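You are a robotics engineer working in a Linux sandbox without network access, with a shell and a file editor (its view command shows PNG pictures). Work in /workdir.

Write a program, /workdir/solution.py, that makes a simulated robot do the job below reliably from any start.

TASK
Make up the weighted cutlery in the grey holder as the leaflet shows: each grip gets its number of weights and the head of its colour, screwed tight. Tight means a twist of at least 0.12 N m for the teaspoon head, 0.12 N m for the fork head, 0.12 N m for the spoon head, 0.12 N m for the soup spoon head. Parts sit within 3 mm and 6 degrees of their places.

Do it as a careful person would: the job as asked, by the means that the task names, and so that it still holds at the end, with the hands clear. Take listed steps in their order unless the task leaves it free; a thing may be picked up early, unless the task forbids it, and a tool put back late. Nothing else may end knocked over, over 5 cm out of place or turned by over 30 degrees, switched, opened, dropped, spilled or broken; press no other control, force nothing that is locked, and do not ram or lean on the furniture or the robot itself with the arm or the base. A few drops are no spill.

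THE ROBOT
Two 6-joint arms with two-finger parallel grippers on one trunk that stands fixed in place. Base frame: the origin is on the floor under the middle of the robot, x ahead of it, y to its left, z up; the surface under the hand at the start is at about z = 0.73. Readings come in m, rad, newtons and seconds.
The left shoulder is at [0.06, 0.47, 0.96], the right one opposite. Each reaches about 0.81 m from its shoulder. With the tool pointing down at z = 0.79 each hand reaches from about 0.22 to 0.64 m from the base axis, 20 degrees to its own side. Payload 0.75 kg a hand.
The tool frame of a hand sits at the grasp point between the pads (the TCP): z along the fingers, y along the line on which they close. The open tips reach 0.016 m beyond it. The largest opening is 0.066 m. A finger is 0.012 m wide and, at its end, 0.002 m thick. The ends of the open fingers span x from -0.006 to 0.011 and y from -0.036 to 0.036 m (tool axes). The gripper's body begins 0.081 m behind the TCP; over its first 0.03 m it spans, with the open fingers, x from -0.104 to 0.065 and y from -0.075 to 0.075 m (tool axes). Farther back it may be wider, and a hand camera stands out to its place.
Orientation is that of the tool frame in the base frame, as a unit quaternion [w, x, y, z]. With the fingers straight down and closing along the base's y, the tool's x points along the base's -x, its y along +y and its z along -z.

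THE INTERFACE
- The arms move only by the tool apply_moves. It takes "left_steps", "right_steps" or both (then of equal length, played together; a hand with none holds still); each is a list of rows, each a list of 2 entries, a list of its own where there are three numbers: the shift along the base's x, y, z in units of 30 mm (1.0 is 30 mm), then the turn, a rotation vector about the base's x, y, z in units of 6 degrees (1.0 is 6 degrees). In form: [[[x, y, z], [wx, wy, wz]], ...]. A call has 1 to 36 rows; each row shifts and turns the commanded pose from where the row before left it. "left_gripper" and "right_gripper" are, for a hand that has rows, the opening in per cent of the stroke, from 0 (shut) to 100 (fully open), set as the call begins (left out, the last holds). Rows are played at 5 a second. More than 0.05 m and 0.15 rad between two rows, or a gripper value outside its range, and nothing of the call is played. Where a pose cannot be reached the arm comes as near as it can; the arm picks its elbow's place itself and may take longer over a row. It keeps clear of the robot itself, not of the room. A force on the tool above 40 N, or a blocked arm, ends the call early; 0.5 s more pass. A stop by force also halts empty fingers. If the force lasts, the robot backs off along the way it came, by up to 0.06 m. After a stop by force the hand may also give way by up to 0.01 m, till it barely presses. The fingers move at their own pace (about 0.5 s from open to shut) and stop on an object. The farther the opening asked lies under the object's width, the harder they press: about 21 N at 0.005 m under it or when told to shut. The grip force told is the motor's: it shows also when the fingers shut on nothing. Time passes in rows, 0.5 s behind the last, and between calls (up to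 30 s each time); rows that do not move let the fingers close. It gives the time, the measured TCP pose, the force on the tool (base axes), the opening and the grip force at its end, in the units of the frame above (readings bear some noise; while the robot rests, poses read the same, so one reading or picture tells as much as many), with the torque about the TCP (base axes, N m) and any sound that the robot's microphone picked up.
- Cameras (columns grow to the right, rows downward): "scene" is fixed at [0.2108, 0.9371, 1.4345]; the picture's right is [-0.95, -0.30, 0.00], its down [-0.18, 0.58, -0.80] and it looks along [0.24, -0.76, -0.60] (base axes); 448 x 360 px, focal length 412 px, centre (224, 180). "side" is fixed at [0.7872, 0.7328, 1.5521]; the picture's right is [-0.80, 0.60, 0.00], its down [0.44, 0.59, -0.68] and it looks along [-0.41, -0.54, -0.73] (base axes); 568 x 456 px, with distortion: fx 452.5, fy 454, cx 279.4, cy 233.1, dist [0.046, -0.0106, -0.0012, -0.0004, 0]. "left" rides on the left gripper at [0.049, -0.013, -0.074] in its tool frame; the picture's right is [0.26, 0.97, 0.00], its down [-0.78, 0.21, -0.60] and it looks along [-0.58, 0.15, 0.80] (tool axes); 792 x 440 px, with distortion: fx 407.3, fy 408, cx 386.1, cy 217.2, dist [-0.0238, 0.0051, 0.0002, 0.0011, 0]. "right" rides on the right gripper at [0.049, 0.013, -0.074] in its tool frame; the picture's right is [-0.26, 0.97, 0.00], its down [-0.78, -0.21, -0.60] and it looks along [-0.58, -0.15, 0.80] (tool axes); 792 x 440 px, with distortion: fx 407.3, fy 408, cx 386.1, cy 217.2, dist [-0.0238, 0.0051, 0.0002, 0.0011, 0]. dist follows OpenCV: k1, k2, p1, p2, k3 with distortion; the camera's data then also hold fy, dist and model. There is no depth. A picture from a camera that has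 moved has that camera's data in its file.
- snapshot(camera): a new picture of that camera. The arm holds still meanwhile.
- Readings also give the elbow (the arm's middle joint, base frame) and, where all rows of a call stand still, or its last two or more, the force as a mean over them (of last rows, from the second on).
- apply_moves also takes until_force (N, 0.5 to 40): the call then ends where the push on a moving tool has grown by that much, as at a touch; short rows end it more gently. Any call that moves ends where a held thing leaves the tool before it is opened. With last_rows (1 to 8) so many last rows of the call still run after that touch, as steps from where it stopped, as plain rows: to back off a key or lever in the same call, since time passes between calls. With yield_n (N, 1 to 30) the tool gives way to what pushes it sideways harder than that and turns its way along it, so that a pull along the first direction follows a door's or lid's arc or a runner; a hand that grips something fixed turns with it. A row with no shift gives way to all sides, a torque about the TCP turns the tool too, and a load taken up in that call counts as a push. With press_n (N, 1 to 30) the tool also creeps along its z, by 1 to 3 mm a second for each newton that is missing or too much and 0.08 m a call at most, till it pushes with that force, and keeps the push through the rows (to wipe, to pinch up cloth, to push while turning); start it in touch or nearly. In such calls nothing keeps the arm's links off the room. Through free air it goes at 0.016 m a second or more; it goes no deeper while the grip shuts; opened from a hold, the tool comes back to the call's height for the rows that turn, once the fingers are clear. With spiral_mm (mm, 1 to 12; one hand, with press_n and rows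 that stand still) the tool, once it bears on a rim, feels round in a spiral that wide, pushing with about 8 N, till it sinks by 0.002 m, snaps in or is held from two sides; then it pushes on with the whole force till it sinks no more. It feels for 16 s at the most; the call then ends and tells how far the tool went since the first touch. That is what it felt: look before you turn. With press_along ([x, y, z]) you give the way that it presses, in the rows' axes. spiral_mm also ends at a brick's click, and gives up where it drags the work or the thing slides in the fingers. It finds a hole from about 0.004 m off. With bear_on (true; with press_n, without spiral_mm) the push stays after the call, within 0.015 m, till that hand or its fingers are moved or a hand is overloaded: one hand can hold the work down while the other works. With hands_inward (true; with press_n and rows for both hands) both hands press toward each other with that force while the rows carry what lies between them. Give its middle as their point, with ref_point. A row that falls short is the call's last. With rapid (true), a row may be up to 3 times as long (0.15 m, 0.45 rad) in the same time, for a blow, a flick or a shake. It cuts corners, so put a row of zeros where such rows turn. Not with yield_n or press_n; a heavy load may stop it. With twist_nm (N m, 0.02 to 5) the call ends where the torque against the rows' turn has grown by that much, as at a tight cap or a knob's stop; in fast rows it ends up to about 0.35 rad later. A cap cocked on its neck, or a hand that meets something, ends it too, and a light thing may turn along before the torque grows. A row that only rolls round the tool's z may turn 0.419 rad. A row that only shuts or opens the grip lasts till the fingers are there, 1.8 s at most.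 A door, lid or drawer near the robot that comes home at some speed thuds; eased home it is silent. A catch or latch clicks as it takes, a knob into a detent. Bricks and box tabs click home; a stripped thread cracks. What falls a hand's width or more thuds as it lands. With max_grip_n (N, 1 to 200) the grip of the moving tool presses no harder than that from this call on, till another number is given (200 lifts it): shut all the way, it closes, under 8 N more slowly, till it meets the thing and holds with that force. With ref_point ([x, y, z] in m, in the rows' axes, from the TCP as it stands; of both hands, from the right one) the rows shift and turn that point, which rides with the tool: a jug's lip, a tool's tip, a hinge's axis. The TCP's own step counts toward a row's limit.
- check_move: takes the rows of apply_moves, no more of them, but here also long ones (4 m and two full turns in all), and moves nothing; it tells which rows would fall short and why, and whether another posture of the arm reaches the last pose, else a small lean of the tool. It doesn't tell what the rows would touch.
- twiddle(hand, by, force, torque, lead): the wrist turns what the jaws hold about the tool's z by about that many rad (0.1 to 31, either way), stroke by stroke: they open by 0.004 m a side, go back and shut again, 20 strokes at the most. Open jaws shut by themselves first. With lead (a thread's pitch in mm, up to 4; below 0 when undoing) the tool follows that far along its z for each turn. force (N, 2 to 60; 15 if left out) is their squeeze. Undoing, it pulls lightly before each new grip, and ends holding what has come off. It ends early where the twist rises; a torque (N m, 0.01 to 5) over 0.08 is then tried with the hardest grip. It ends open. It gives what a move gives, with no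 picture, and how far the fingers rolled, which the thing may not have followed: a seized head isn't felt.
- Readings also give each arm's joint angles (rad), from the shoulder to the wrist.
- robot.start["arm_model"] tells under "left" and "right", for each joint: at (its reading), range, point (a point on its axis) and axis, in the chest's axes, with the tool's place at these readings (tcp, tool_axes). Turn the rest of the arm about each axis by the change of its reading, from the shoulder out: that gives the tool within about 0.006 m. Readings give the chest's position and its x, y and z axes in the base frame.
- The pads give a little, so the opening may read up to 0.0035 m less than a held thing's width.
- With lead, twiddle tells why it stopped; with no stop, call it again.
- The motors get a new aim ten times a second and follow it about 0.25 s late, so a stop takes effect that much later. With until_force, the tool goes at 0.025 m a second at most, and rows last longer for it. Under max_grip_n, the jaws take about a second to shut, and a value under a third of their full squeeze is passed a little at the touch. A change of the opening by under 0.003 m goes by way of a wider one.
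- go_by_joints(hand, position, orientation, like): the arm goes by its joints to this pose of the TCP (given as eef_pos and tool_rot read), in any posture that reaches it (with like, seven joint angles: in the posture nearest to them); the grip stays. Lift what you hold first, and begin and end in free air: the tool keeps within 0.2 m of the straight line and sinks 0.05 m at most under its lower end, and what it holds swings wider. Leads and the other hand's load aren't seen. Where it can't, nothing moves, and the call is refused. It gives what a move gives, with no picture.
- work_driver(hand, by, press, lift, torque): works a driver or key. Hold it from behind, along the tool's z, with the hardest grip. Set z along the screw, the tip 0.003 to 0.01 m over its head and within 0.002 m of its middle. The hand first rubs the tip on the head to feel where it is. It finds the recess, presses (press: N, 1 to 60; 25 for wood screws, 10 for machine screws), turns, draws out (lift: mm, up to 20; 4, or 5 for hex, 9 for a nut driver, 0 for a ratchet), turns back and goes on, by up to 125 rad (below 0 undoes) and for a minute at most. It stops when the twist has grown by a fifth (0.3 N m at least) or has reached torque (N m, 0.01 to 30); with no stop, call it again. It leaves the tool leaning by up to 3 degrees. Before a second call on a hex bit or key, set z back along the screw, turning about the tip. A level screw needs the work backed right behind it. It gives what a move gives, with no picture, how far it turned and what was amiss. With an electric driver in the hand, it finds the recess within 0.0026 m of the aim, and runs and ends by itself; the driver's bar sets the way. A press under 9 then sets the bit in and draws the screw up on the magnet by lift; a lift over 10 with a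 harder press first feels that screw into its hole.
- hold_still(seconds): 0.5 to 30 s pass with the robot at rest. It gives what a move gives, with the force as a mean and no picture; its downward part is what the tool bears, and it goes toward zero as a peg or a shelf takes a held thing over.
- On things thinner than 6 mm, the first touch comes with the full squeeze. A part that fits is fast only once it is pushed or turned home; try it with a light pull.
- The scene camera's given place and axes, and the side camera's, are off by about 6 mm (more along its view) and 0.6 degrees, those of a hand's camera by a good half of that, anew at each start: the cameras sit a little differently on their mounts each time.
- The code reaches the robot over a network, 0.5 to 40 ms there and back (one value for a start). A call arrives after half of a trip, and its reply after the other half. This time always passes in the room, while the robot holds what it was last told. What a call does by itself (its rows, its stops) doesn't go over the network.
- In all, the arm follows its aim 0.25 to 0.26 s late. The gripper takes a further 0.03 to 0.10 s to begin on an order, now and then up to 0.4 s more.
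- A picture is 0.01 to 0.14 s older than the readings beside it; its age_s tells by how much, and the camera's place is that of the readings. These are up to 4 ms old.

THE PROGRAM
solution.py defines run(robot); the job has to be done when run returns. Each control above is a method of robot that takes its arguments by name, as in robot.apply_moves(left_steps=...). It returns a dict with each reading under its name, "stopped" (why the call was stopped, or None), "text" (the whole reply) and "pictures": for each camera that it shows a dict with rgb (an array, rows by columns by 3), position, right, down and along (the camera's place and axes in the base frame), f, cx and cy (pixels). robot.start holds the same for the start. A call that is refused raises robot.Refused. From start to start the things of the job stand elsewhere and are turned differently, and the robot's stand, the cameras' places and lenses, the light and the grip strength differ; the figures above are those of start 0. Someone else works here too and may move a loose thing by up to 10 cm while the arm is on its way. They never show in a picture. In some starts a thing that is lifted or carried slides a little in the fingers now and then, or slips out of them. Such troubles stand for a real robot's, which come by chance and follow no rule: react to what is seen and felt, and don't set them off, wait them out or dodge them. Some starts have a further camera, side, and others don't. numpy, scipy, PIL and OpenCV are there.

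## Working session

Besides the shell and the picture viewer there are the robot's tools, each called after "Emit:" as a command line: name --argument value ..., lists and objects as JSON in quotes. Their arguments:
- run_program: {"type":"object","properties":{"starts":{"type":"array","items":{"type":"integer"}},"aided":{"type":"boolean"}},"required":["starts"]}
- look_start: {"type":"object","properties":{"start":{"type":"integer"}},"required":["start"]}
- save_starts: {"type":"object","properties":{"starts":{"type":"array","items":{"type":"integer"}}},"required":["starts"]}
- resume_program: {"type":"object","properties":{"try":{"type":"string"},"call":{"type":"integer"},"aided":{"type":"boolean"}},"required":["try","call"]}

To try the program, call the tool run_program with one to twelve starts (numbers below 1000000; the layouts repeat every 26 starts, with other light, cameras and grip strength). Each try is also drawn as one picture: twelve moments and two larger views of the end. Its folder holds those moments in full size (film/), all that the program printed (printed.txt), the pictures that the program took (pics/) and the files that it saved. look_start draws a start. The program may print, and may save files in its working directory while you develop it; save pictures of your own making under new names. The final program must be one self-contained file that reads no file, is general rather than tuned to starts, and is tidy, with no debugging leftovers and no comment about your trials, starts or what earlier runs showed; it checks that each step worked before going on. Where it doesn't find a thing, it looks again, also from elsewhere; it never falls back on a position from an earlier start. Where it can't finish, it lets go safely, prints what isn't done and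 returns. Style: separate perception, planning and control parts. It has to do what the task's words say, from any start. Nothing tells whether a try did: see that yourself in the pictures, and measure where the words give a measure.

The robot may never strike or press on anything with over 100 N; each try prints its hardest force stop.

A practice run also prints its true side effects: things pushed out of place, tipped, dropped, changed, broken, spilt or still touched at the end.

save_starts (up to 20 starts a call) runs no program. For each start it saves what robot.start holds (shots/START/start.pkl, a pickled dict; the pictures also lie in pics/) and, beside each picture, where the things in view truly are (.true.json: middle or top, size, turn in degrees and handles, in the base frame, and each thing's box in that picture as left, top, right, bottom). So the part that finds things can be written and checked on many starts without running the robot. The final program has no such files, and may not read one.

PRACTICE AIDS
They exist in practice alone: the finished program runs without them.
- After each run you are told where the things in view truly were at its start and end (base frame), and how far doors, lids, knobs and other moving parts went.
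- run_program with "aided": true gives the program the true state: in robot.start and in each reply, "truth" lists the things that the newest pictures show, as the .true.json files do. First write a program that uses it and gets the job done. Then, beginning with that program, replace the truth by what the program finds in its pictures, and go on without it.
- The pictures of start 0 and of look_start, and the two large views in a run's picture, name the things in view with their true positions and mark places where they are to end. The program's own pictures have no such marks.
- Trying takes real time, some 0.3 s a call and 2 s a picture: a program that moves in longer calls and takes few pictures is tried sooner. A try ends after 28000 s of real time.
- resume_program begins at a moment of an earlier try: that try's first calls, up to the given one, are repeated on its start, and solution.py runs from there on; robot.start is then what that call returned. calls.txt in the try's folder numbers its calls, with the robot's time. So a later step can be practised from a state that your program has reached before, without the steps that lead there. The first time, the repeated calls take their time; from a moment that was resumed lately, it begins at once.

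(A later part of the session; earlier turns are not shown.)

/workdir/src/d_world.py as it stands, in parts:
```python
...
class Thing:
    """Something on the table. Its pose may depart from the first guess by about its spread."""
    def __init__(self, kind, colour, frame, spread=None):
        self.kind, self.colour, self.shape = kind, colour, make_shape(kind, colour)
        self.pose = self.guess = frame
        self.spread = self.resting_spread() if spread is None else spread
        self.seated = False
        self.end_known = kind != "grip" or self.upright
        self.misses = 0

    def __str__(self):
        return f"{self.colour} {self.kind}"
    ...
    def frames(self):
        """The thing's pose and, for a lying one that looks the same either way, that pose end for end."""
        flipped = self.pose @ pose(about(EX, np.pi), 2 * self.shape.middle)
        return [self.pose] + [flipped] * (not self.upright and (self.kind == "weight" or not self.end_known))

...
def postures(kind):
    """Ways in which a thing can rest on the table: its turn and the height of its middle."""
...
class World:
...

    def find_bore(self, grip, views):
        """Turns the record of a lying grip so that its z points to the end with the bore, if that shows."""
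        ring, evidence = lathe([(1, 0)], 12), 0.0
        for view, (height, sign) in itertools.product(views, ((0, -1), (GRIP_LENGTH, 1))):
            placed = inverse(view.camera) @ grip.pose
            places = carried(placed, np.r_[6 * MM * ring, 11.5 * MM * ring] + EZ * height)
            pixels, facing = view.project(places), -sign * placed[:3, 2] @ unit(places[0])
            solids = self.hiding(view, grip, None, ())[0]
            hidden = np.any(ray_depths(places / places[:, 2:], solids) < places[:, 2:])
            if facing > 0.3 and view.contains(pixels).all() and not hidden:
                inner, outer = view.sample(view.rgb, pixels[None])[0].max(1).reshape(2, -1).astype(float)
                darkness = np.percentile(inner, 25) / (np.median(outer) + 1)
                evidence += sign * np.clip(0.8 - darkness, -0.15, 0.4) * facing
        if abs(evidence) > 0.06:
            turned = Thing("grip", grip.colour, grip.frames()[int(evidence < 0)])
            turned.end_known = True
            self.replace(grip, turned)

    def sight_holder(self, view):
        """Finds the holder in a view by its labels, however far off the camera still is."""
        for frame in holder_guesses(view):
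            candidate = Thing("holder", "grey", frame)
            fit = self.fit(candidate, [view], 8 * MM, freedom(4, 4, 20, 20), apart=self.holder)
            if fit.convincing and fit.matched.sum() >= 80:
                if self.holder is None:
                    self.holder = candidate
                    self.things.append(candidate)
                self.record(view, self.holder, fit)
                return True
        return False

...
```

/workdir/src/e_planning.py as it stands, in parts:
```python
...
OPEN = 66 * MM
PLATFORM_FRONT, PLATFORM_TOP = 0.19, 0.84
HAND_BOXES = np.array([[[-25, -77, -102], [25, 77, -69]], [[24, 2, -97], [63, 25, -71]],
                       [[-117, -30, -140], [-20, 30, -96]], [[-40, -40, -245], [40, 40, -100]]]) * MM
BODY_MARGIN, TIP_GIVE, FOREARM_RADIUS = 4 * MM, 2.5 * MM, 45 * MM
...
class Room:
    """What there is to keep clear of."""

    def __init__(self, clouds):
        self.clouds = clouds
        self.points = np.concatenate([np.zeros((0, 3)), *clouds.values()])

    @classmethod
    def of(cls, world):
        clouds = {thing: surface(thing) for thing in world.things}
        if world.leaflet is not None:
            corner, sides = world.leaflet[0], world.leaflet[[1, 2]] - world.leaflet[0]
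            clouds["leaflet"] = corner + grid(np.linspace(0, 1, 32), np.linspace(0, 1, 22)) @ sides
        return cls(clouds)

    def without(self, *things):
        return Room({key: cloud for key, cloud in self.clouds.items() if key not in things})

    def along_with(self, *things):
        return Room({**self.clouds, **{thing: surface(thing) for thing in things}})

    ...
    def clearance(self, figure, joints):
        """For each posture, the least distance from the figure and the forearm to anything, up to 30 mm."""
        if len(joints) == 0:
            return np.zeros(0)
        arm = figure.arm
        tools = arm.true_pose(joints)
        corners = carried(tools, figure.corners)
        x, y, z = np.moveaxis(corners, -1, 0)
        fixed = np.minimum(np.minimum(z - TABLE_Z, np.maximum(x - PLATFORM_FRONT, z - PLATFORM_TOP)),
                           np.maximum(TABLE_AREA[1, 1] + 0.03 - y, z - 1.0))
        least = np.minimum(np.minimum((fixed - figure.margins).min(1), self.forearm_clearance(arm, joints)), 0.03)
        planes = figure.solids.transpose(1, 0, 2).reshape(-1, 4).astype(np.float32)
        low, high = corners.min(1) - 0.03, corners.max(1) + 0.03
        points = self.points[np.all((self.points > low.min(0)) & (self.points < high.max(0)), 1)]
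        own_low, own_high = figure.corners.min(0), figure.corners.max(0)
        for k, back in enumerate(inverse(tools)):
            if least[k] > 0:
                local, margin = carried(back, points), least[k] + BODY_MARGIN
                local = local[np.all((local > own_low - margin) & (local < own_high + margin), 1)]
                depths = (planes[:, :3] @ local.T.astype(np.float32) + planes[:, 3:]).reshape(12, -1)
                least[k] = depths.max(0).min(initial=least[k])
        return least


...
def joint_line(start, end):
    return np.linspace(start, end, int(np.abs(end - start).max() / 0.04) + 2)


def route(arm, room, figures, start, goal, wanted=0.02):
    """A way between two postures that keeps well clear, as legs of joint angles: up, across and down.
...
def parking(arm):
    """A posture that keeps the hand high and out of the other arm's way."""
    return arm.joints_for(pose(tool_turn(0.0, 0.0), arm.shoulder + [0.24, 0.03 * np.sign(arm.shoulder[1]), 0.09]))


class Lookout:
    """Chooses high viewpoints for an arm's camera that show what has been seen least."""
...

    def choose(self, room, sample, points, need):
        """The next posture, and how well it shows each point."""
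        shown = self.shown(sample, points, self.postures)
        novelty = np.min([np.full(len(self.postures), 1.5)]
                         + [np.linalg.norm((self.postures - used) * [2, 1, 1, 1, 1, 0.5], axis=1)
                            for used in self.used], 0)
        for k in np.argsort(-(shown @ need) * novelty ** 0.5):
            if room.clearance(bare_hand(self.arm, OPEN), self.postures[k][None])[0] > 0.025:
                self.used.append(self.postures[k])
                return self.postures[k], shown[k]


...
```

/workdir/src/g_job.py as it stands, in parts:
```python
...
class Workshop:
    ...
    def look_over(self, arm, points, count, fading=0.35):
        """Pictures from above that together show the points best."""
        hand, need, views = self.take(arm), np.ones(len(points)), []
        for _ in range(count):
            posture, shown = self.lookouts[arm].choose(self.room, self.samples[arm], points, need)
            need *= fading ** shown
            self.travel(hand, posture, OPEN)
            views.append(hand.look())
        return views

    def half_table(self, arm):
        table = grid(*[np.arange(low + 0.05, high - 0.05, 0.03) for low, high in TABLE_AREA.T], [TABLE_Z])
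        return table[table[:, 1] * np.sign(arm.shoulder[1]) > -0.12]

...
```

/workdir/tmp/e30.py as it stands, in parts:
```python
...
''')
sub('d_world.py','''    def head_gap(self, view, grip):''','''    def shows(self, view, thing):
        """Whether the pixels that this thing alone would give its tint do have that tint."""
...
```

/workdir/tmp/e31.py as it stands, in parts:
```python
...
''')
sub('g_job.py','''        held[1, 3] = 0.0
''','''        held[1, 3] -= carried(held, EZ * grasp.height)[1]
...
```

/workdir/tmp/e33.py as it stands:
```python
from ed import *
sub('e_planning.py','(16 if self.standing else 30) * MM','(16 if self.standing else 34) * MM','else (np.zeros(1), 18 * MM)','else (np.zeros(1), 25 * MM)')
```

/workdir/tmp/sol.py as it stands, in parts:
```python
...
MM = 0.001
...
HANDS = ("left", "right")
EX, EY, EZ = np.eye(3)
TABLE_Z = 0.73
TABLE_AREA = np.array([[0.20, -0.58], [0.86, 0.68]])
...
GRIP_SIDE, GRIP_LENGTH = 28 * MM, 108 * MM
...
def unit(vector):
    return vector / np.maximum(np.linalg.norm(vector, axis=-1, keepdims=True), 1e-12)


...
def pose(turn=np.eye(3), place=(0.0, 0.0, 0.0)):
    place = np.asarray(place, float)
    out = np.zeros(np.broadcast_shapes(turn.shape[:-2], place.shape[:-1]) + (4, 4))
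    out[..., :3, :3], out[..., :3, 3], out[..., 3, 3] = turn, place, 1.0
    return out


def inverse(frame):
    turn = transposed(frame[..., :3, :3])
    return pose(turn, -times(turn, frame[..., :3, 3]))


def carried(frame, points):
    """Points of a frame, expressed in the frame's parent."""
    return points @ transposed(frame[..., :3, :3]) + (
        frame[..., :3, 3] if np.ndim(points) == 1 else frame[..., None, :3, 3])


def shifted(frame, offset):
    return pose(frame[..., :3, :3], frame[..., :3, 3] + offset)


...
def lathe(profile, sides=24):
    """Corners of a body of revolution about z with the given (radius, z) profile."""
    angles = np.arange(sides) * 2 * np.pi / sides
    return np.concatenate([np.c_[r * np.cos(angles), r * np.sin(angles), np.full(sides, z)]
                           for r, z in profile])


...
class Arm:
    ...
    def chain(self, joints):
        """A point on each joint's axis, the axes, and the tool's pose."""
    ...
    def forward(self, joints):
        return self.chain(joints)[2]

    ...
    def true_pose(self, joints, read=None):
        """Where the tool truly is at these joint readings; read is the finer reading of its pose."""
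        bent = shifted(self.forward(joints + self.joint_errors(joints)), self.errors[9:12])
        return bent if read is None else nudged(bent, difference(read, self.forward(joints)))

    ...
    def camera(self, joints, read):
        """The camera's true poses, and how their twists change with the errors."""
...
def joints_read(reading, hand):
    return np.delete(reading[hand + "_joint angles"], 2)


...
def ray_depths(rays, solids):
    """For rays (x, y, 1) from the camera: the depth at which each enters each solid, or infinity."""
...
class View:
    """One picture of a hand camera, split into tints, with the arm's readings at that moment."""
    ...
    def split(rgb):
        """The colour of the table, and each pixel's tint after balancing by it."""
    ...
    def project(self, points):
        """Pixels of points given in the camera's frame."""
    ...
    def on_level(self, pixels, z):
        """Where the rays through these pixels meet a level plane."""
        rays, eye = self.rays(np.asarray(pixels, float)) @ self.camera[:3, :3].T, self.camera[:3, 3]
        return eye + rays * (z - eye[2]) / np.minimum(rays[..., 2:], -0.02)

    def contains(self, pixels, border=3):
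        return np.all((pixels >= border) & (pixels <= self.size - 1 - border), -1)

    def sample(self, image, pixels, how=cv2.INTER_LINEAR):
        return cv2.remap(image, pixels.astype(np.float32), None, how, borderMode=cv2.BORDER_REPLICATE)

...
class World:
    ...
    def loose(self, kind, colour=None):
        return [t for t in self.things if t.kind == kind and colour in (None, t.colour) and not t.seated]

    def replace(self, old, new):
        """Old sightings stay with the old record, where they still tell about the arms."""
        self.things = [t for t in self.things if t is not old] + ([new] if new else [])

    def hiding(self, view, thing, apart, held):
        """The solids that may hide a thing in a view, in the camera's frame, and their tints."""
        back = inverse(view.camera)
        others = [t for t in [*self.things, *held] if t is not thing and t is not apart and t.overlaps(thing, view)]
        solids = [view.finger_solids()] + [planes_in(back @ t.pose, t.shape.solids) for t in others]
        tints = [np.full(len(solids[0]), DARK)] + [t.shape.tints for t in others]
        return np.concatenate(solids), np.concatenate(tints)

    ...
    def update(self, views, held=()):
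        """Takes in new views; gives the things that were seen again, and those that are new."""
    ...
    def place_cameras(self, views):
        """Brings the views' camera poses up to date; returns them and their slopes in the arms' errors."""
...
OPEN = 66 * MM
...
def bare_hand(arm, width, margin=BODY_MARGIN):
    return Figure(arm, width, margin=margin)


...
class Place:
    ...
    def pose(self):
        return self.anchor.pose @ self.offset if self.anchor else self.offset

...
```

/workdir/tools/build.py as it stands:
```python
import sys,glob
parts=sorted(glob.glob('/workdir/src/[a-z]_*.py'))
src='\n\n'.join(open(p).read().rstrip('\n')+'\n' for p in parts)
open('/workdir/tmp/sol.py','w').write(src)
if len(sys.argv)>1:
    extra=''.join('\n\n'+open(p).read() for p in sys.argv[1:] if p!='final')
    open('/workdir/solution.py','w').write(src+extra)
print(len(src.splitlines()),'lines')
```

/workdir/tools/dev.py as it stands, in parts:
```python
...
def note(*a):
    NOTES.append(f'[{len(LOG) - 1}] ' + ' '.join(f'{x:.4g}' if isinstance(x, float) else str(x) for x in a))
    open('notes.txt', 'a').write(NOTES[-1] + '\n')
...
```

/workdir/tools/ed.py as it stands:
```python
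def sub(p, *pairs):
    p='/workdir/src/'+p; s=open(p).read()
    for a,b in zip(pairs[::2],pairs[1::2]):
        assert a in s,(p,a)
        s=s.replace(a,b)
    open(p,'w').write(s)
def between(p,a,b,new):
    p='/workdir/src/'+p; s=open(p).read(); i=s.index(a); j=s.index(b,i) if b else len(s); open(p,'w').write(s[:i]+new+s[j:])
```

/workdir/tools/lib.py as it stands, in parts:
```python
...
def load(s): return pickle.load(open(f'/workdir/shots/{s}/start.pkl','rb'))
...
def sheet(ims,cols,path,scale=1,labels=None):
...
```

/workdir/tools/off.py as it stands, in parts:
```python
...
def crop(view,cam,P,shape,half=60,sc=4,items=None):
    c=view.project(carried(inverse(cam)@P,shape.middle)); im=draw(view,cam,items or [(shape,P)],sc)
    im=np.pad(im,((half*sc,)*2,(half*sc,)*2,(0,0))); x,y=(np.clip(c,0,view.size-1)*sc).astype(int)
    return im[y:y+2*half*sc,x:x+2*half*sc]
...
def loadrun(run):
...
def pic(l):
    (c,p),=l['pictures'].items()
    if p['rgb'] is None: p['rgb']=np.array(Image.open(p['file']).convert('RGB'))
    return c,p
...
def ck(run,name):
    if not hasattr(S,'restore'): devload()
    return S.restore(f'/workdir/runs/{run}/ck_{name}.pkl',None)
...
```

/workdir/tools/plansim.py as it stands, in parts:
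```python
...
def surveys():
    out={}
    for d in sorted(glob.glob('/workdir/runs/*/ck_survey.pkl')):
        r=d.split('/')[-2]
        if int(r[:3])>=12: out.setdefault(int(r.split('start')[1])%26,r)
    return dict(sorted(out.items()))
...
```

View /workdir/tmp/v.png

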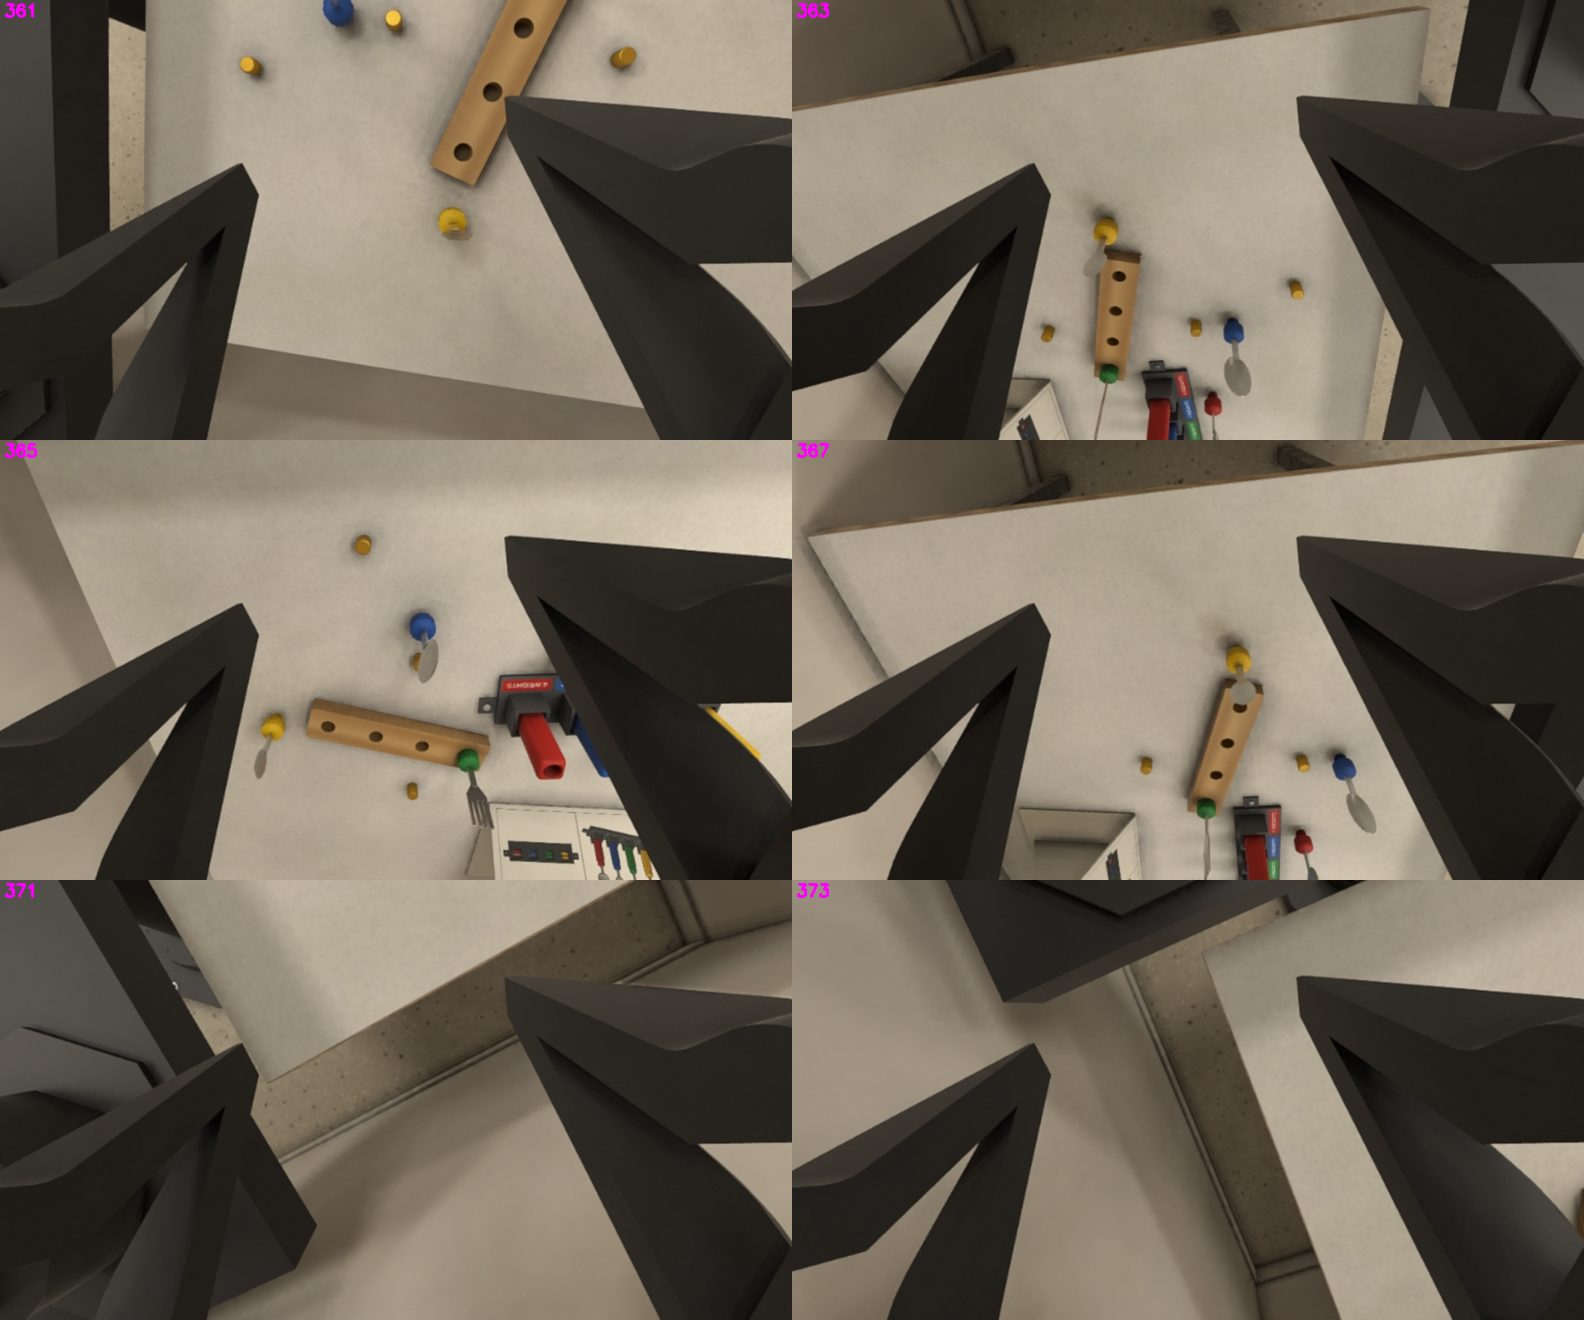

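View /workdir/tmp/w_scene.png

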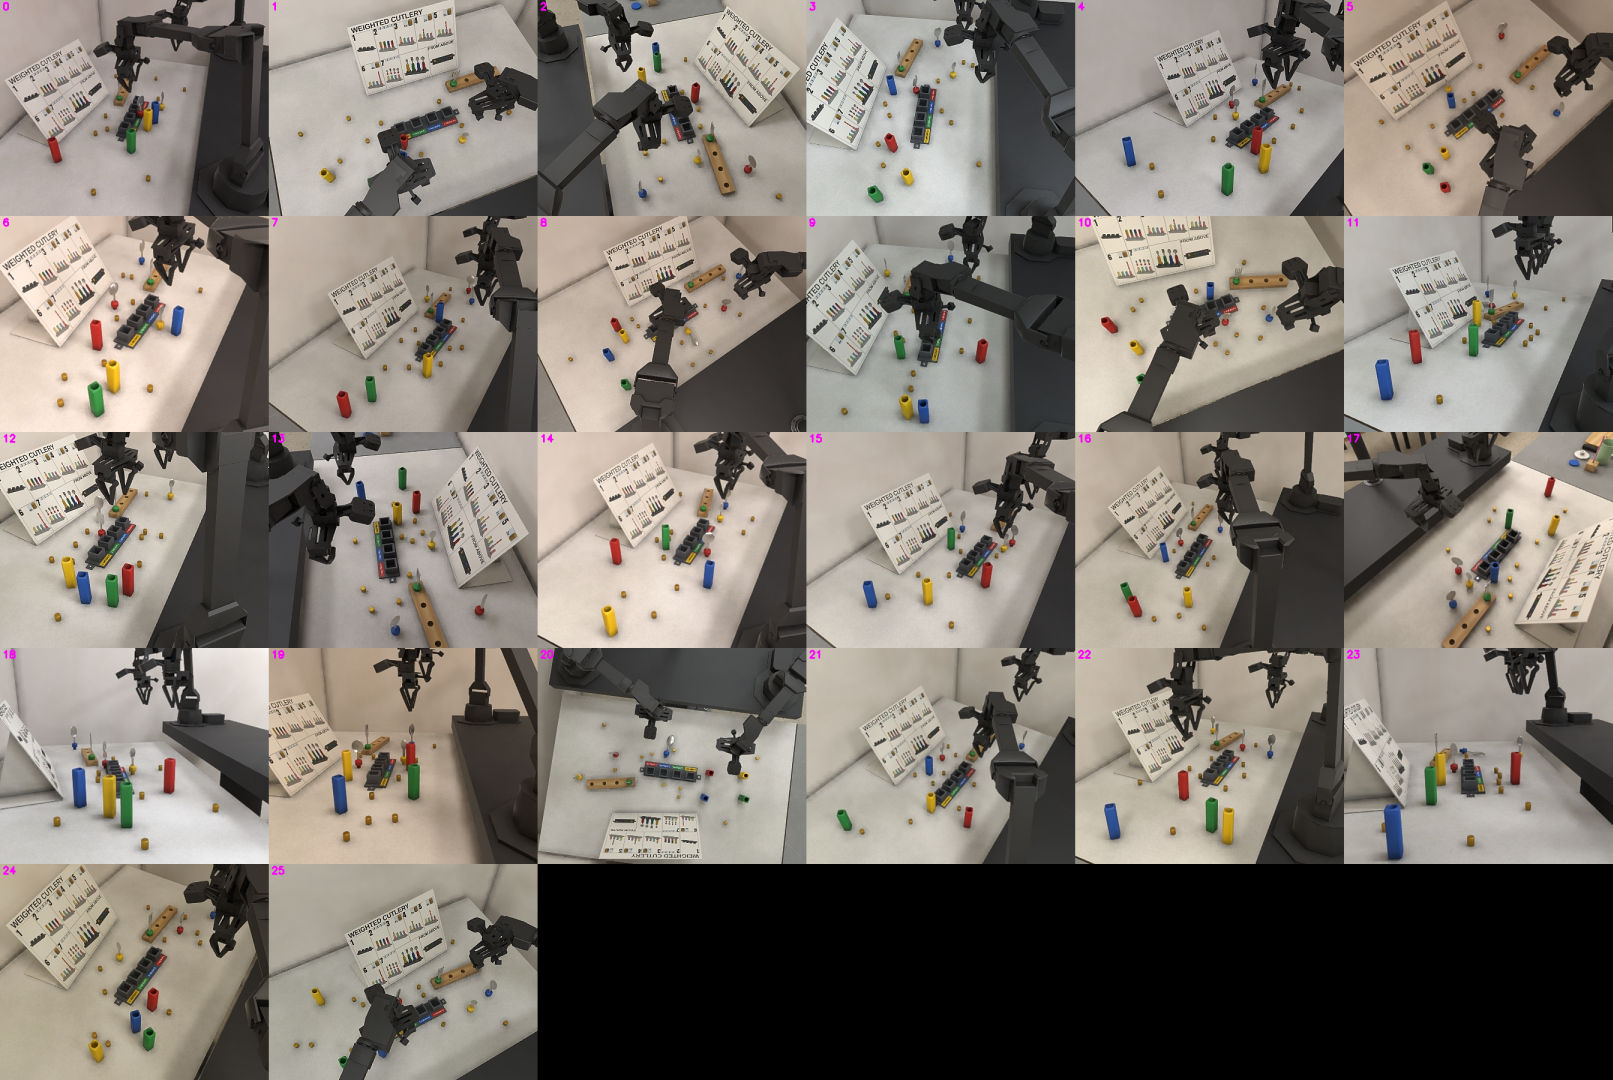

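```bash
cd /workdir && cat > tmp/w3.py <<'E'
from off import *
L,X=loadrun('024_start10'); w=ck('024_start10','survey')[0].world; a=w.arms['right']
def view(i):
    v=View(a,L[i],pic(L[i])[1]); w.place_cameras([v]); return v
v=view(373); print('wall foot',v.on_level(np.array([[333,90],[463,390],[520,375.]]),0.0)); print('table',v.on_level(np.array([[413,75],[548,438.]]),TABLE_Z))
v=view(367); print('table',v.on_level(np.array([[15,96],[700,10.]]),TABLE_Z), w.holder.pose[:3,3])
for d in sorted(glob.glob('/workdir/runs/02[34]_*')):
    r=d.split('/')[-1]; L,X=loadrun(r); w=ck(r,'survey')[0].world; out=[]
    for h in HANDS:
        a=w.arms[h]; Q=np.array([joints_read(l,h) for l in L]); c=carried(a.true_pose(Q),bare_hand(a,OPEN).corners); low=c[...,2].min(1)<0.85
        out.append((h,c[...,1].min().round(3),c[...,1].max().round(3),c[...,0].max().round(3), c[low][...,1].min().round(3) if low.any() else 0, a.chain(Q)[0][:,2,1].min().round(2)))
    print(r,w.holder.pose[:2,3].round(3),*[' '.join(map(str,o)) for o in out],sep=' | ')
E
./py tmp/w3.py
```

```text
wall foot [[ 0.06 -0.66  0.  ]
 [ 1.   -0.64  0.  ]
 [ 1.01 -0.47  0.  ]]
table [[ 0.19 -0.47  0.73]
 [ 0.56 -0.47  0.73]]
table [[ 0.98 -0.47  0.73]
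 [ 0.3  -0.48  0.73]] [0.52 0.13 0.73]
023_start0 | [0.47 0.12] | left -0.15 0.701 0.741 -0.15 0.2 | right -0.582 0.173 0.718 -0.383 -0.5
023_start1 | [ 0.52 -0.08] | left -0.145 0.694 0.724 -0.143 0.21 | right -0.761 0.207 0.764 -0.689 -0.57
023_start11 | [ 0.47 -0.03] | left -0.204 0.7 0.728 -0.204 0.2 | right -0.746 0.195 0.733 -0.672 -0.57
023_start2 | [0.53 0.03] | left -0.119 0.704 0.729 -0.119 0.22 | right -0.579 0.159 0.786 -0.501 -0.5
023_start20 | [0.52 0.02] | left -0.13 0.581 0.774 -0.13 0.22 | right -0.579 0.198 0.649 -0.447 -0.5
023_start23 | [0.52 0.08] | left -0.113 0.695 0.771 -0.097 0.24 | right -0.578 0.172 0.672 -0.365 -0.5
023_start3 | [0.46 0.07] | left -0.172 0.695 0.701 -0.172 0.2 | right -0.579 0.146 0.651 -0.363 -0.5
023_start5 | [0.52 0.03] | left -0.179 0.579 0.789 -0.179 0.22 | right -0.581 0.14 0.751 -0.458 -0.5
024_start10 | [0.52 0.13] | left -0.219 0.698 0.735 -0.219 0.19 | right -0.67 0.086 0.709 -0.543 -0.51
024_start13 | [0.47 0.08] | left -0.222 0.579 0.677 -0.221 0.2 | right -0.578 0.149 0.746 -0.341 -0.5
024_start14 | [0.47 0.02] | left -0.126 0.691 0.711 -0.114 0.24 | right -0.579 0.149 0.728 -0.46 -0.5
024_start2 | [0.53 0.03] | left -0.094 0.705 0.675 -0.091 0.23 | right -0.578 0.222 0.643 -0.178 -0.5
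024_start4 | [0.52 0.07] | left -0.166 0.696 0.767 -0.166 0.21 | right -0.645 0.21 0.748 -0.46 -0.5
024_start6 | [0.47 0.02] | left -0.118 0.702 0.681 -0.104 0.22 | right -0.715 0.162 0.732 -0.417 -0.5
024_start7 | [ 0.47 -0.02] | left -0.208 0.699 0.659 -0.208 0.2 | right -0.58 0.218 0.711 -0.539 -0.51
024_start8 | [0.47 0.12] | left -0.11 0.69 0.688 -0.109 0.22 | right -0.58 0.143 0.641 -0.318 -0.5
024_start9 | [0.47 0.02] | left -0.113 0.703 0.758 -0.1 0.24 | right -0.581 0.195 0.762 -0.498 -0.5
```

```bash
cd /workdir && cat > tmp/w4.py <<'E'
from off import *
r='024_start2'
L,X=loadrun(r); w=ck(r,'grip3')[0].world
g=w.loose('grip')[0]; print(g,g.pose,g.end_known)
ims=[];lab=[]
for i in list(range(183,200))+list(range(211,235))+list(range(259,278)):
    if L[i]['call']=='snapshot':
        c,p=pic(L[i]); v=View(w.arms[c],L[i],p); w.place_cameras([v])
        if i<200: continue
        placed=inverse(v.camera)@g.pose
        f=[round(-s*placed[:3,2]@unit(carried(placed,EZ*h)),2) for h,s in ((0,-1),(GRIP_LENGTH,1))]
        print(i,c,v.camera[:3,3],f)
        ims.append(crop(v,v.camera,g.pose,g.shape,80,2,items=[(g.shape,shifted(g.pose,EZ*-5))])); lab.append(i)
sheet(ims[:15],5,'/workdir/tmp/v.png',1,lab[:15])
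E
./py tmp/w4.py
```

```text
blue grip [[ 0.   -0.16 -0.99  0.5 ]
 [ 0.01 -0.99  0.16 -0.12]
 [-1.   -0.01 -0.    0.74]
 [ 0.    0.    0.    1.  ]] False
213 right [ 0.17 -0.05  1.13] [np.float64(-0.66), np.float64(0.51)]
215 right [ 0.56 -0.25  1.07] [np.float64(0.23), np.float64(-0.48)]
217 right [ 0.36 -0.16  1.14] [np.float64(-0.31), np.float64(0.06)]
219 right [ 0.49 -0.13  1.09] [np.float64(-0.03), np.float64(-0.27)]
221 right [ 0.39 -0.33  1.15] [np.float64(-0.17), np.float64(-0.06)]
223 right [0.21 0.07 1.08] [np.float64(-0.66), np.float64(0.5)]
225 right [ 0.41 -0.16  1.14] [np.float64(-0.21), np.float64(-0.05)]
227 right [ 0.27 -0.26  1.05] [np.float64(-0.51), np.float64(0.28)]
229 right [ 0.28 -0.13  1.07] [np.float64(-0.55), np.float64(0.31)]
231 right [ 0.17 -0.14  1.05] [np.float64(-0.71), np.float64(0.56)]
233 right [ 0.56 -0.25  1.07] [np.float64(0.22), np.float64(-0.48)]
261 right [ 0.49 -0.13  1.09] [np.float64(-0.03), np.float64(-0.27)]
263 right [ 0.39 -0.33  1.14] [np.float64(-0.17), np.float64(-0.06)]
265 right [0.21 0.07 1.08] [np.float64(-0.66), np.float64(0.5)]
267 right [ 0.31 -0.16  1.14] [np.float64(-0.41), np.float64(0.17)]
269 right [ 0.32 -0.25  1.07] [np.float64(-0.4), np.float64(0.13)]
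271 right [ 0.28 -0.13  1.07] [np.float64(-0.55), np.float64(0.31)]
273 right [ 0.17 -0.14  1.05] [np.float64(-0.71), np.float64(0.56)]
275 right [ 0.56 -0.25  1.07] [np.float64(0.22), np.float64(-0.47)]
277 right [ 0.31 -0.13  1.16] [np.float64(-0.42), np.float64(0.19)]
```

View /workdir/tmp/v.png

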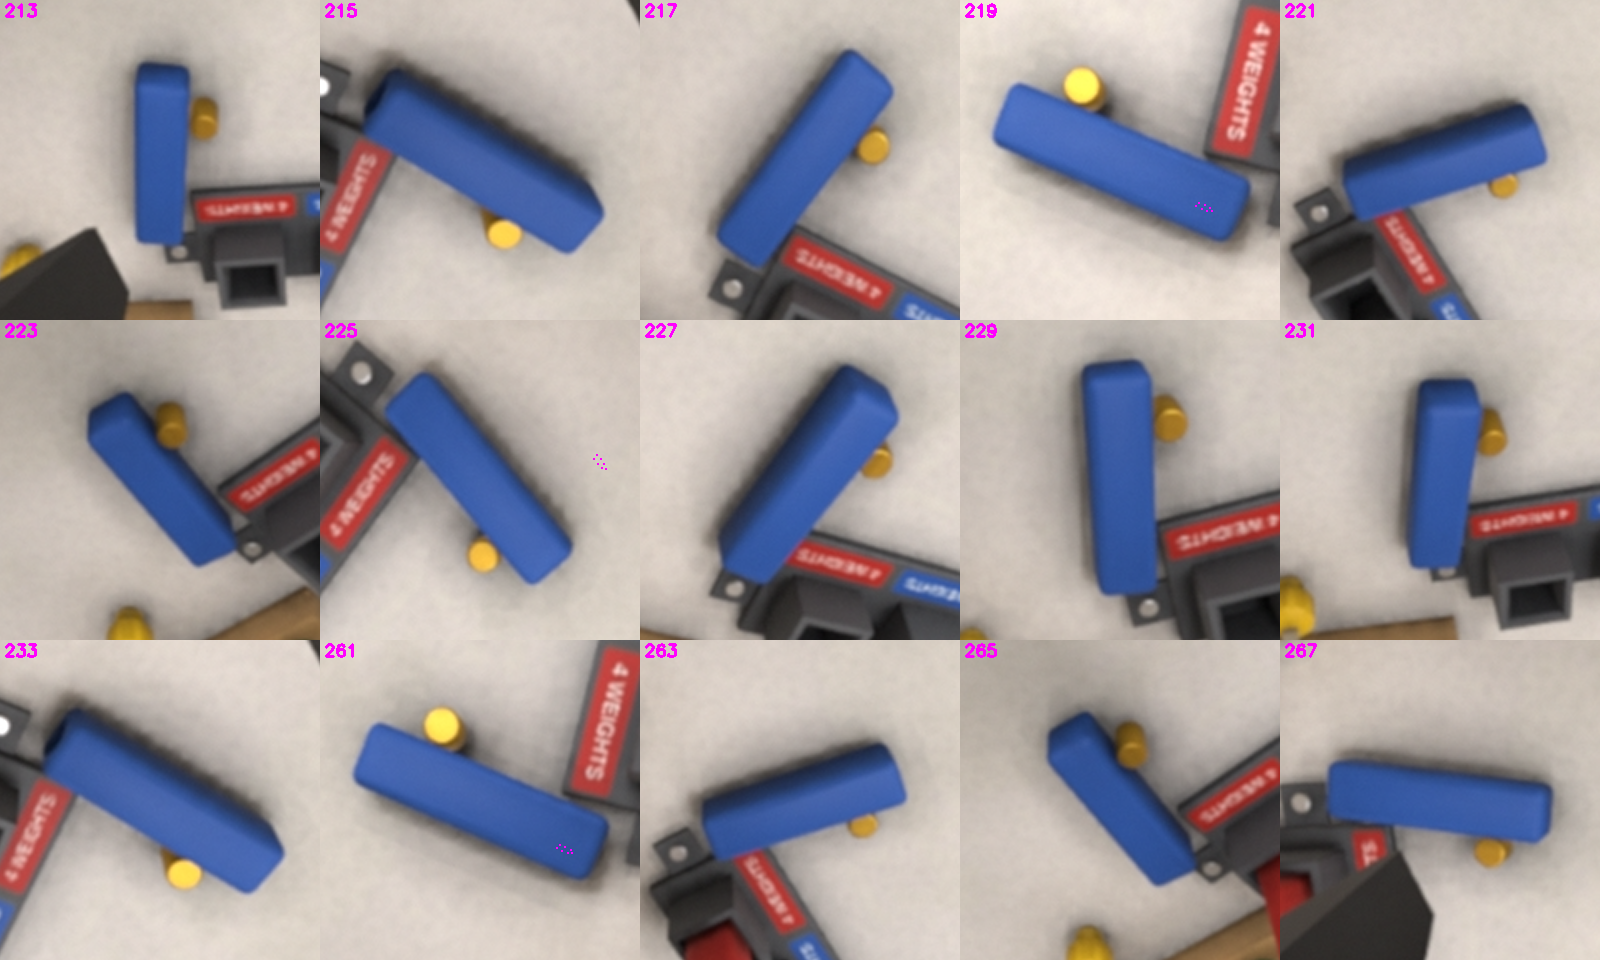

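```bash
cd /workdir && cat > tmp/w5.py <<'E'
from off import *
r='024_start2'
L,X=loadrun(r); job=ck(r,'grip3')[0]; w=job.world
def stats(w,g,rng):
  for i in rng:
    if L[i]['call']=='snapshot':
        c,p=pic(L[i]); v=View(w.arms[c],L[i],p); w.place_cameras([v])
        fit=w.fit(g,[v],5*MM)
        for name,P in (('map',g.pose),('fit',fit.pose)):
          placed=inverse(v.camera)@P; ring=lathe([(1,0)],12)
          for h,s in ((0,-1),(GRIP_LENGTH,1)):
            places=carried(placed,np.r_[4*MM*ring,6*MM*ring,11*MM*ring]+EZ*h); f=-s*placed[:3,2]@unit(places[0]); px=v.project(places)
            if f>0.15 and v.contains(px).all():
                a,b,c=v.sample(v.rgb,px[None])[0].max(1).reshape(3,-1).astype(float)
                hidden=np.any(ray_depths(places/places[:,2:],w.hiding(v,g,None,())[0])<places[:,2:])
                print(i,name,s,'f %.2f'%f,hidden,'old %.2f'%(np.percentile(b,25)/(np.median(c)+1)),'new %.2f'%(np.median(a)/(np.median(c)+1)),np.median(a),np.median(c))
g=w.loose('grip')[0]; stats(w,g,list(range(211,235)))
w=ck(r,'grip2')[0].world
V=[]
for i in range(182,200):
    if L[i]['call']=='snapshot':
        c,p=pic(L[i]); v=View(w.arms[c],L[i],p); w.place_cameras([v]); V.append(v)
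w.replace(w.loose('grip','blue')[0],None); w.update(V[:3]); g=w.loose('grip','blue')[0]; print(g.pose); stats(w,g,range(182,200))
E
./py tmp/w5.py
```

```text
213 map 1 f 0.51 False old 0.89 new 1.05 119.5 112.5
213 fit 1 f 0.50 False old 0.84 new 1.01 113.0 111.0
215 map -1 f 0.23 False old 0.59 new 0.59 43.5 73.0
215 fit -1 f 0.21 False old 0.61 new 0.60 43.0 71.0
223 map 1 f 0.50 False old 0.79 new 0.95 96.5 101.0
223 fit 1 f 0.49 False old 0.85 new 1.00 98.5 97.5
227 map 1 f 0.28 False old 0.79 new 0.86 119.0 137.0
227 fit 1 f 0.28 False old 0.82 new 0.92 122.0 131.0
229 map 1 f 0.31 False old 0.76 new 0.83 103.0 122.5
229 fit 1 f 0.31 False old 0.79 new 0.90 108.0 118.5
231 map 1 f 0.56 False old 0.89 new 1.05 116.5 109.5
231 fit 1 f 0.57 False old 0.87 new 1.05 114.5 108.5
233 map -1 f 0.22 False old 0.51 new 0.55 45.0 81.5
233 fit -1 f 0.21 False old 0.57 new 0.56 42.5 75.5
[[ 0.   -0.97 -0.23  0.54]
 [ 0.   -0.23  0.97  0.27]
 [-1.   -0.   -0.    0.74]
 [ 0.    0.    0.    1.  ]]
185 map 1 f 0.43 False old 0.81 new 0.93 106.5 113.0
185 fit 1 f 0.43 False old 0.82 new 0.95 107.5 112.5
191 map 1 f 0.15 False old 0.84 new 0.89 110.5 123.0
197 map 1 f 0.62 False old 0.74 new 0.86 94.0 108.0
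197 fit 1 f 0.62 False old 0.79 new 0.93 99.0 106.0
199 map -1 f 0.45 False old 0.45 new 0.54 36.5 66.5
199 fit -1 f 0.44 False old 0.52 new 0.67 40.5 59.5
```

```bash
cd /workdir && cat > tmp/w6.py <<'E'
from plansim import *
ims=[];lab=[]
for s,r in surveys().items():
    w=ck(r,'survey')[0].world; st=load(s); a=w.arms['right']
    L,X=loadrun(r); v=View(a,L[0],L[0]['pictures']['right']); w.place_cameras([v]); im=v.rgb.copy(); h=w.holder.pose[:3,3]
    for p,q in (([-.3,-.6,0],[.46,-.6,0]),([.46,-.6,0],[.46,-.1,0])):
        P=carried(inverse(v.camera),h+np.linspace(p,q,25)); P=P[P[:,2]>.1]
        for x,y in v.project(P):
            if abs(x)<2000 and abs(y)<2000: cv2.circle(im,(int(x),int(y)),4,(255,0,255),-1)
    ims.append(im); lab.append(s)
sheet(ims,6,'/workdir/tmp/v.png',0.3,lab)
E
./py tmp/w6.py
```

```text
(no output)
```

View /workdir/tmp/v.png

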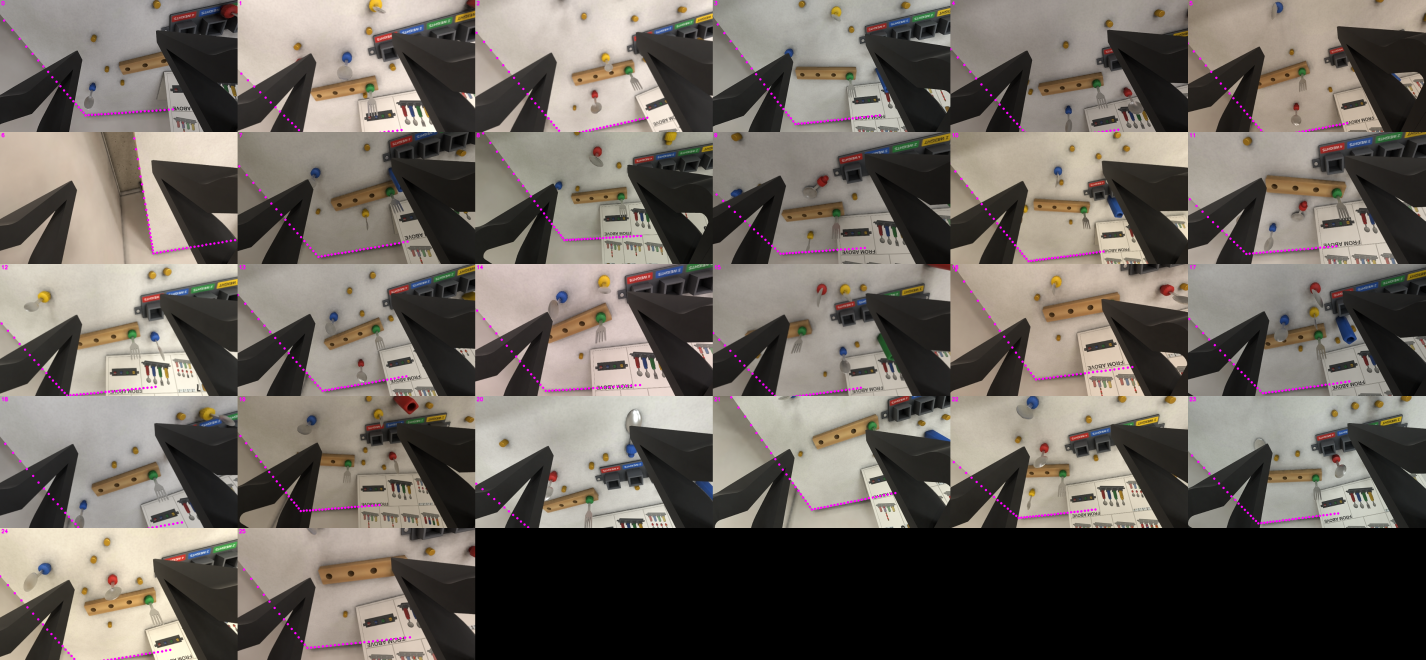

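```bash
cd /workdir && cat > tmp/e34.py <<'E'
from ed import *
sub('e_planning.py',
'PLATFORM_FRONT, PLATFORM_TOP = 0.19, 0.84\n','PLATFORM_FRONT, PLATFORM_TOP = 0.19, 0.84\nWALL_FROM_HOLDER, NEAREST_WALL = 0.775, -0.645\n',
'''    """What there is to keep clear of."""

    def __init__(self, clouds):
        self.clouds = clouds
''','''    """What there is to keep clear of: the things, the table, the robot's platform and the wall on the right."""

    def __init__(self, clouds, wall):
        self.clouds, self.wall = clouds, wall
''',
'        return cls(clouds)\n','        return cls(clouds, world.holder.pose[1, 3] - WALL_FROM_HOLDER if world.holder else NEAREST_WALL)\n',
'if key not in things})','if key not in things}, self.wall)',
'for thing in things}})','for thing in things}}, self.wall)',
'''        fixed = np.minimum(np.minimum(z - TABLE_Z, np.maximum(x - PLATFORM_FRONT, z - PLATFORM_TOP)),
                           np.maximum(TABLE_AREA[1, 1] + 0.03 - y, z - 1.0))
''','''        fixed = np.min([z - TABLE_Z, y - self.wall, np.maximum(x - PLATFORM_FRONT, z - PLATFORM_TOP),
                        np.maximum(TABLE_AREA[1, 1] + 0.03 - y, z - 1.0)], 0)
''',
'arm.shoulder + [0.24, 0.03 * np.sign(arm.shoulder[1]), 0.09]','arm.shoulder + [0.24, 0.0, 0.09]',
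)
between('e_planning.py','    def choose(self, room, sample','\n\n# ====','''    def choose(self, room, sample, start, points, need):
        """The next posture, with a clear way from the start and on to parking, and how well it shows each point."""
        shown, hand = self.shown(sample, points, self.postures), bare_hand(self.arm, OPEN)
        novelty = np.min([np.full(len(self.postures), 1.5)]
                         + [np.linalg.norm((self.postures - used) * [2, 1, 1, 1, 1, 0.5], axis=1)
                            for used in self.used], 0)
        ranking = np.argsort(-(shown @ need) * novelty ** 0.5)
        clear = (k for k in ranking if room.clearance(hand, joint_line(self.postures[k], parking(self.arm))).min() > 0.025)
        for k in itertools.islice(clear, 12):
            if route(self.arm, room, (hand, hand), start, self.postures[k]):
                break
        self.used.append(self.postures[k])
        return self.postures[k], shown[k]
''')
sub('g_job.py','choose(self.room, self.samples[arm], points, need)','choose(self.room, self.samples[arm], hand.joints, points, need)')
between('d_world.py','    def find_bore','    def sight_holder','''    def find_bore(self, grip, views):
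        """Turns the record of a lying grip so that its z points to the end with the bore, once that is clear.

        The open end is much darker in the middle than at the rim; the closed end is not.
        """
        ring = lathe([(1, 0)], 12)
        for view, (height, sign) in itertools.product(views, ((0, -1), (GRIP_LENGTH, 1))):
            placed = inverse(view.camera) @ grip.pose
            places = carried(placed, np.r_[4 * MM * ring, 11 * MM * ring] + EZ * height)
            pixels, facing = view.project(places), -sign * placed[:3, 2] @ unit(places[0])
            solids = self.hiding(view, grip, None, ())[0]
            hidden = np.any(ray_depths(places / places[:, 2:], solids) < places[:, 2:])
            if facing > 0.2 and view.contains(pixels).all() and not hidden:
                middle, rim = np.median(view.sample(view.rgb, pixels[None])[0].max(1).reshape(2, -1), 1)
                note("bore", grip, sign, facing, middle, rim)
                grip.bore_evidence += sign * np.clip(0.76 - middle / (rim + 1), -0.2, 0.2) * facing
        if abs(grip.bore_evidence) > 0.08:
            turned = Thing("grip", grip.colour, grip.frames()[int(grip.bore_evidence < 0)])
            turned.end_known = True
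            self.replace(grip, turned)

''')
sub('d_world.py','        self.misses = 0\n\n    def __str__','        self.bore_evidence, self.misses = 0.0, 0\n\n    def __str__')
E
./py tmp/e34.py && python3 tools/build.py && cat > tmp/w7.py <<'E'
from plansim import *
job=ck('024_start10','survey')[0]; w=job.world
for room in (Room({},NEAREST_WALL),Room.of(w)):
  for arm in w.arms.values():
    lo=Lookout(arm); q=parking(arm); t0=time.time(); out=[]
    sample=View(arm,load(10),load(10)['pictures'][arm.hand])
    pts=job.half_table(arm); need=np.ones(len(pts)); hand=bare_hand(arm,OPEN)
    for n in range(10):
        p,shown=lo.choose(room,sample,q,pts,need); need*=.35**shown
        legs=route(arm,room,(hand,hand),q,p); q=p
        out.append((arm.forward(p)[:2,3].round(2).tolist(), round(carried(arm.true_pose(np.concatenate(legs)),hand.corners)[...,1].min(),2).item(), route(arm,room,(hand,hand),q,parking(arm)) is not None))
    print(arm.hand,time.time()-t0,need.max(),need.mean(),out)
E
./py tmp/w7.py
```

```text
2343 lines
left 1.4157345294952393 0.4552665690025114 0.07418370710591754 [([0.24, 0.14], 0.06, True), ([0.48, 0.5], 0.06, True), ([0.24, 0.41], 0.31, True), ([0.48, 0.14], 0.01, True), ([0.56, 0.32], 0.01, True), ([0.24, 0.59], 0.29, True), ([0.56, 0.32], 0.19, True), ([0.32, 0.59], 0.19, True), ([0.4, 0.14], 0.03, True), ([0.24, 0.23], 0.03, True)]
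right 1.1912610530853271 0.4020773189515881 0.04767731954911599 [([0.48, -0.5], -0.56, True), ([0.24, -0.14], -0.56, True), ([0.24, -0.41], -0.49, True), ([0.48, -0.14], -0.49, True), ([0.4, -0.23], -0.32, True), ([0.32, -0.05], -0.32, True), ([0.56, -0.32], -0.37, True), ([0.4, -0.41], -0.44, True), ([0.32, -0.5], -0.56, True), ([0.56, -0.5], -0.56, True)]
left 1.284681797027588 0.4552665690025114 0.07418370710591754 [([0.24, 0.14], 0.06, True), ([0.48, 0.5], 0.06, True), ([0.24, 0.41], 0.31, True), ([0.48, 0.14], 0.01, True), ([0.56, 0.32], 0.01, True), ([0.24, 0.59], 0.29, True), ([0.56, 0.32], 0.19, True), ([0.32, 0.59], 0.19, True), ([0.4, 0.14], 0.03, True), ([0.24, 0.23], 0.03, True)]
right 1.299440622329712 0.4020773189515881 0.04767731954911599 [([0.48, -0.5], -0.56, True), ([0.24, -0.14], -0.56, True), ([0.24, -0.41], -0.49, True), ([0.48, -0.14], -0.49, True), ([0.4, -0.23], -0.32, True), ([0.32, -0.05], -0.32, True), ([0.56, -0.32], -0.37, True), ([0.4, -0.41], -0.44, True), ([0.32, -0.5], -0.56, True), ([0.56, -0.5], -0.56, True)]
```

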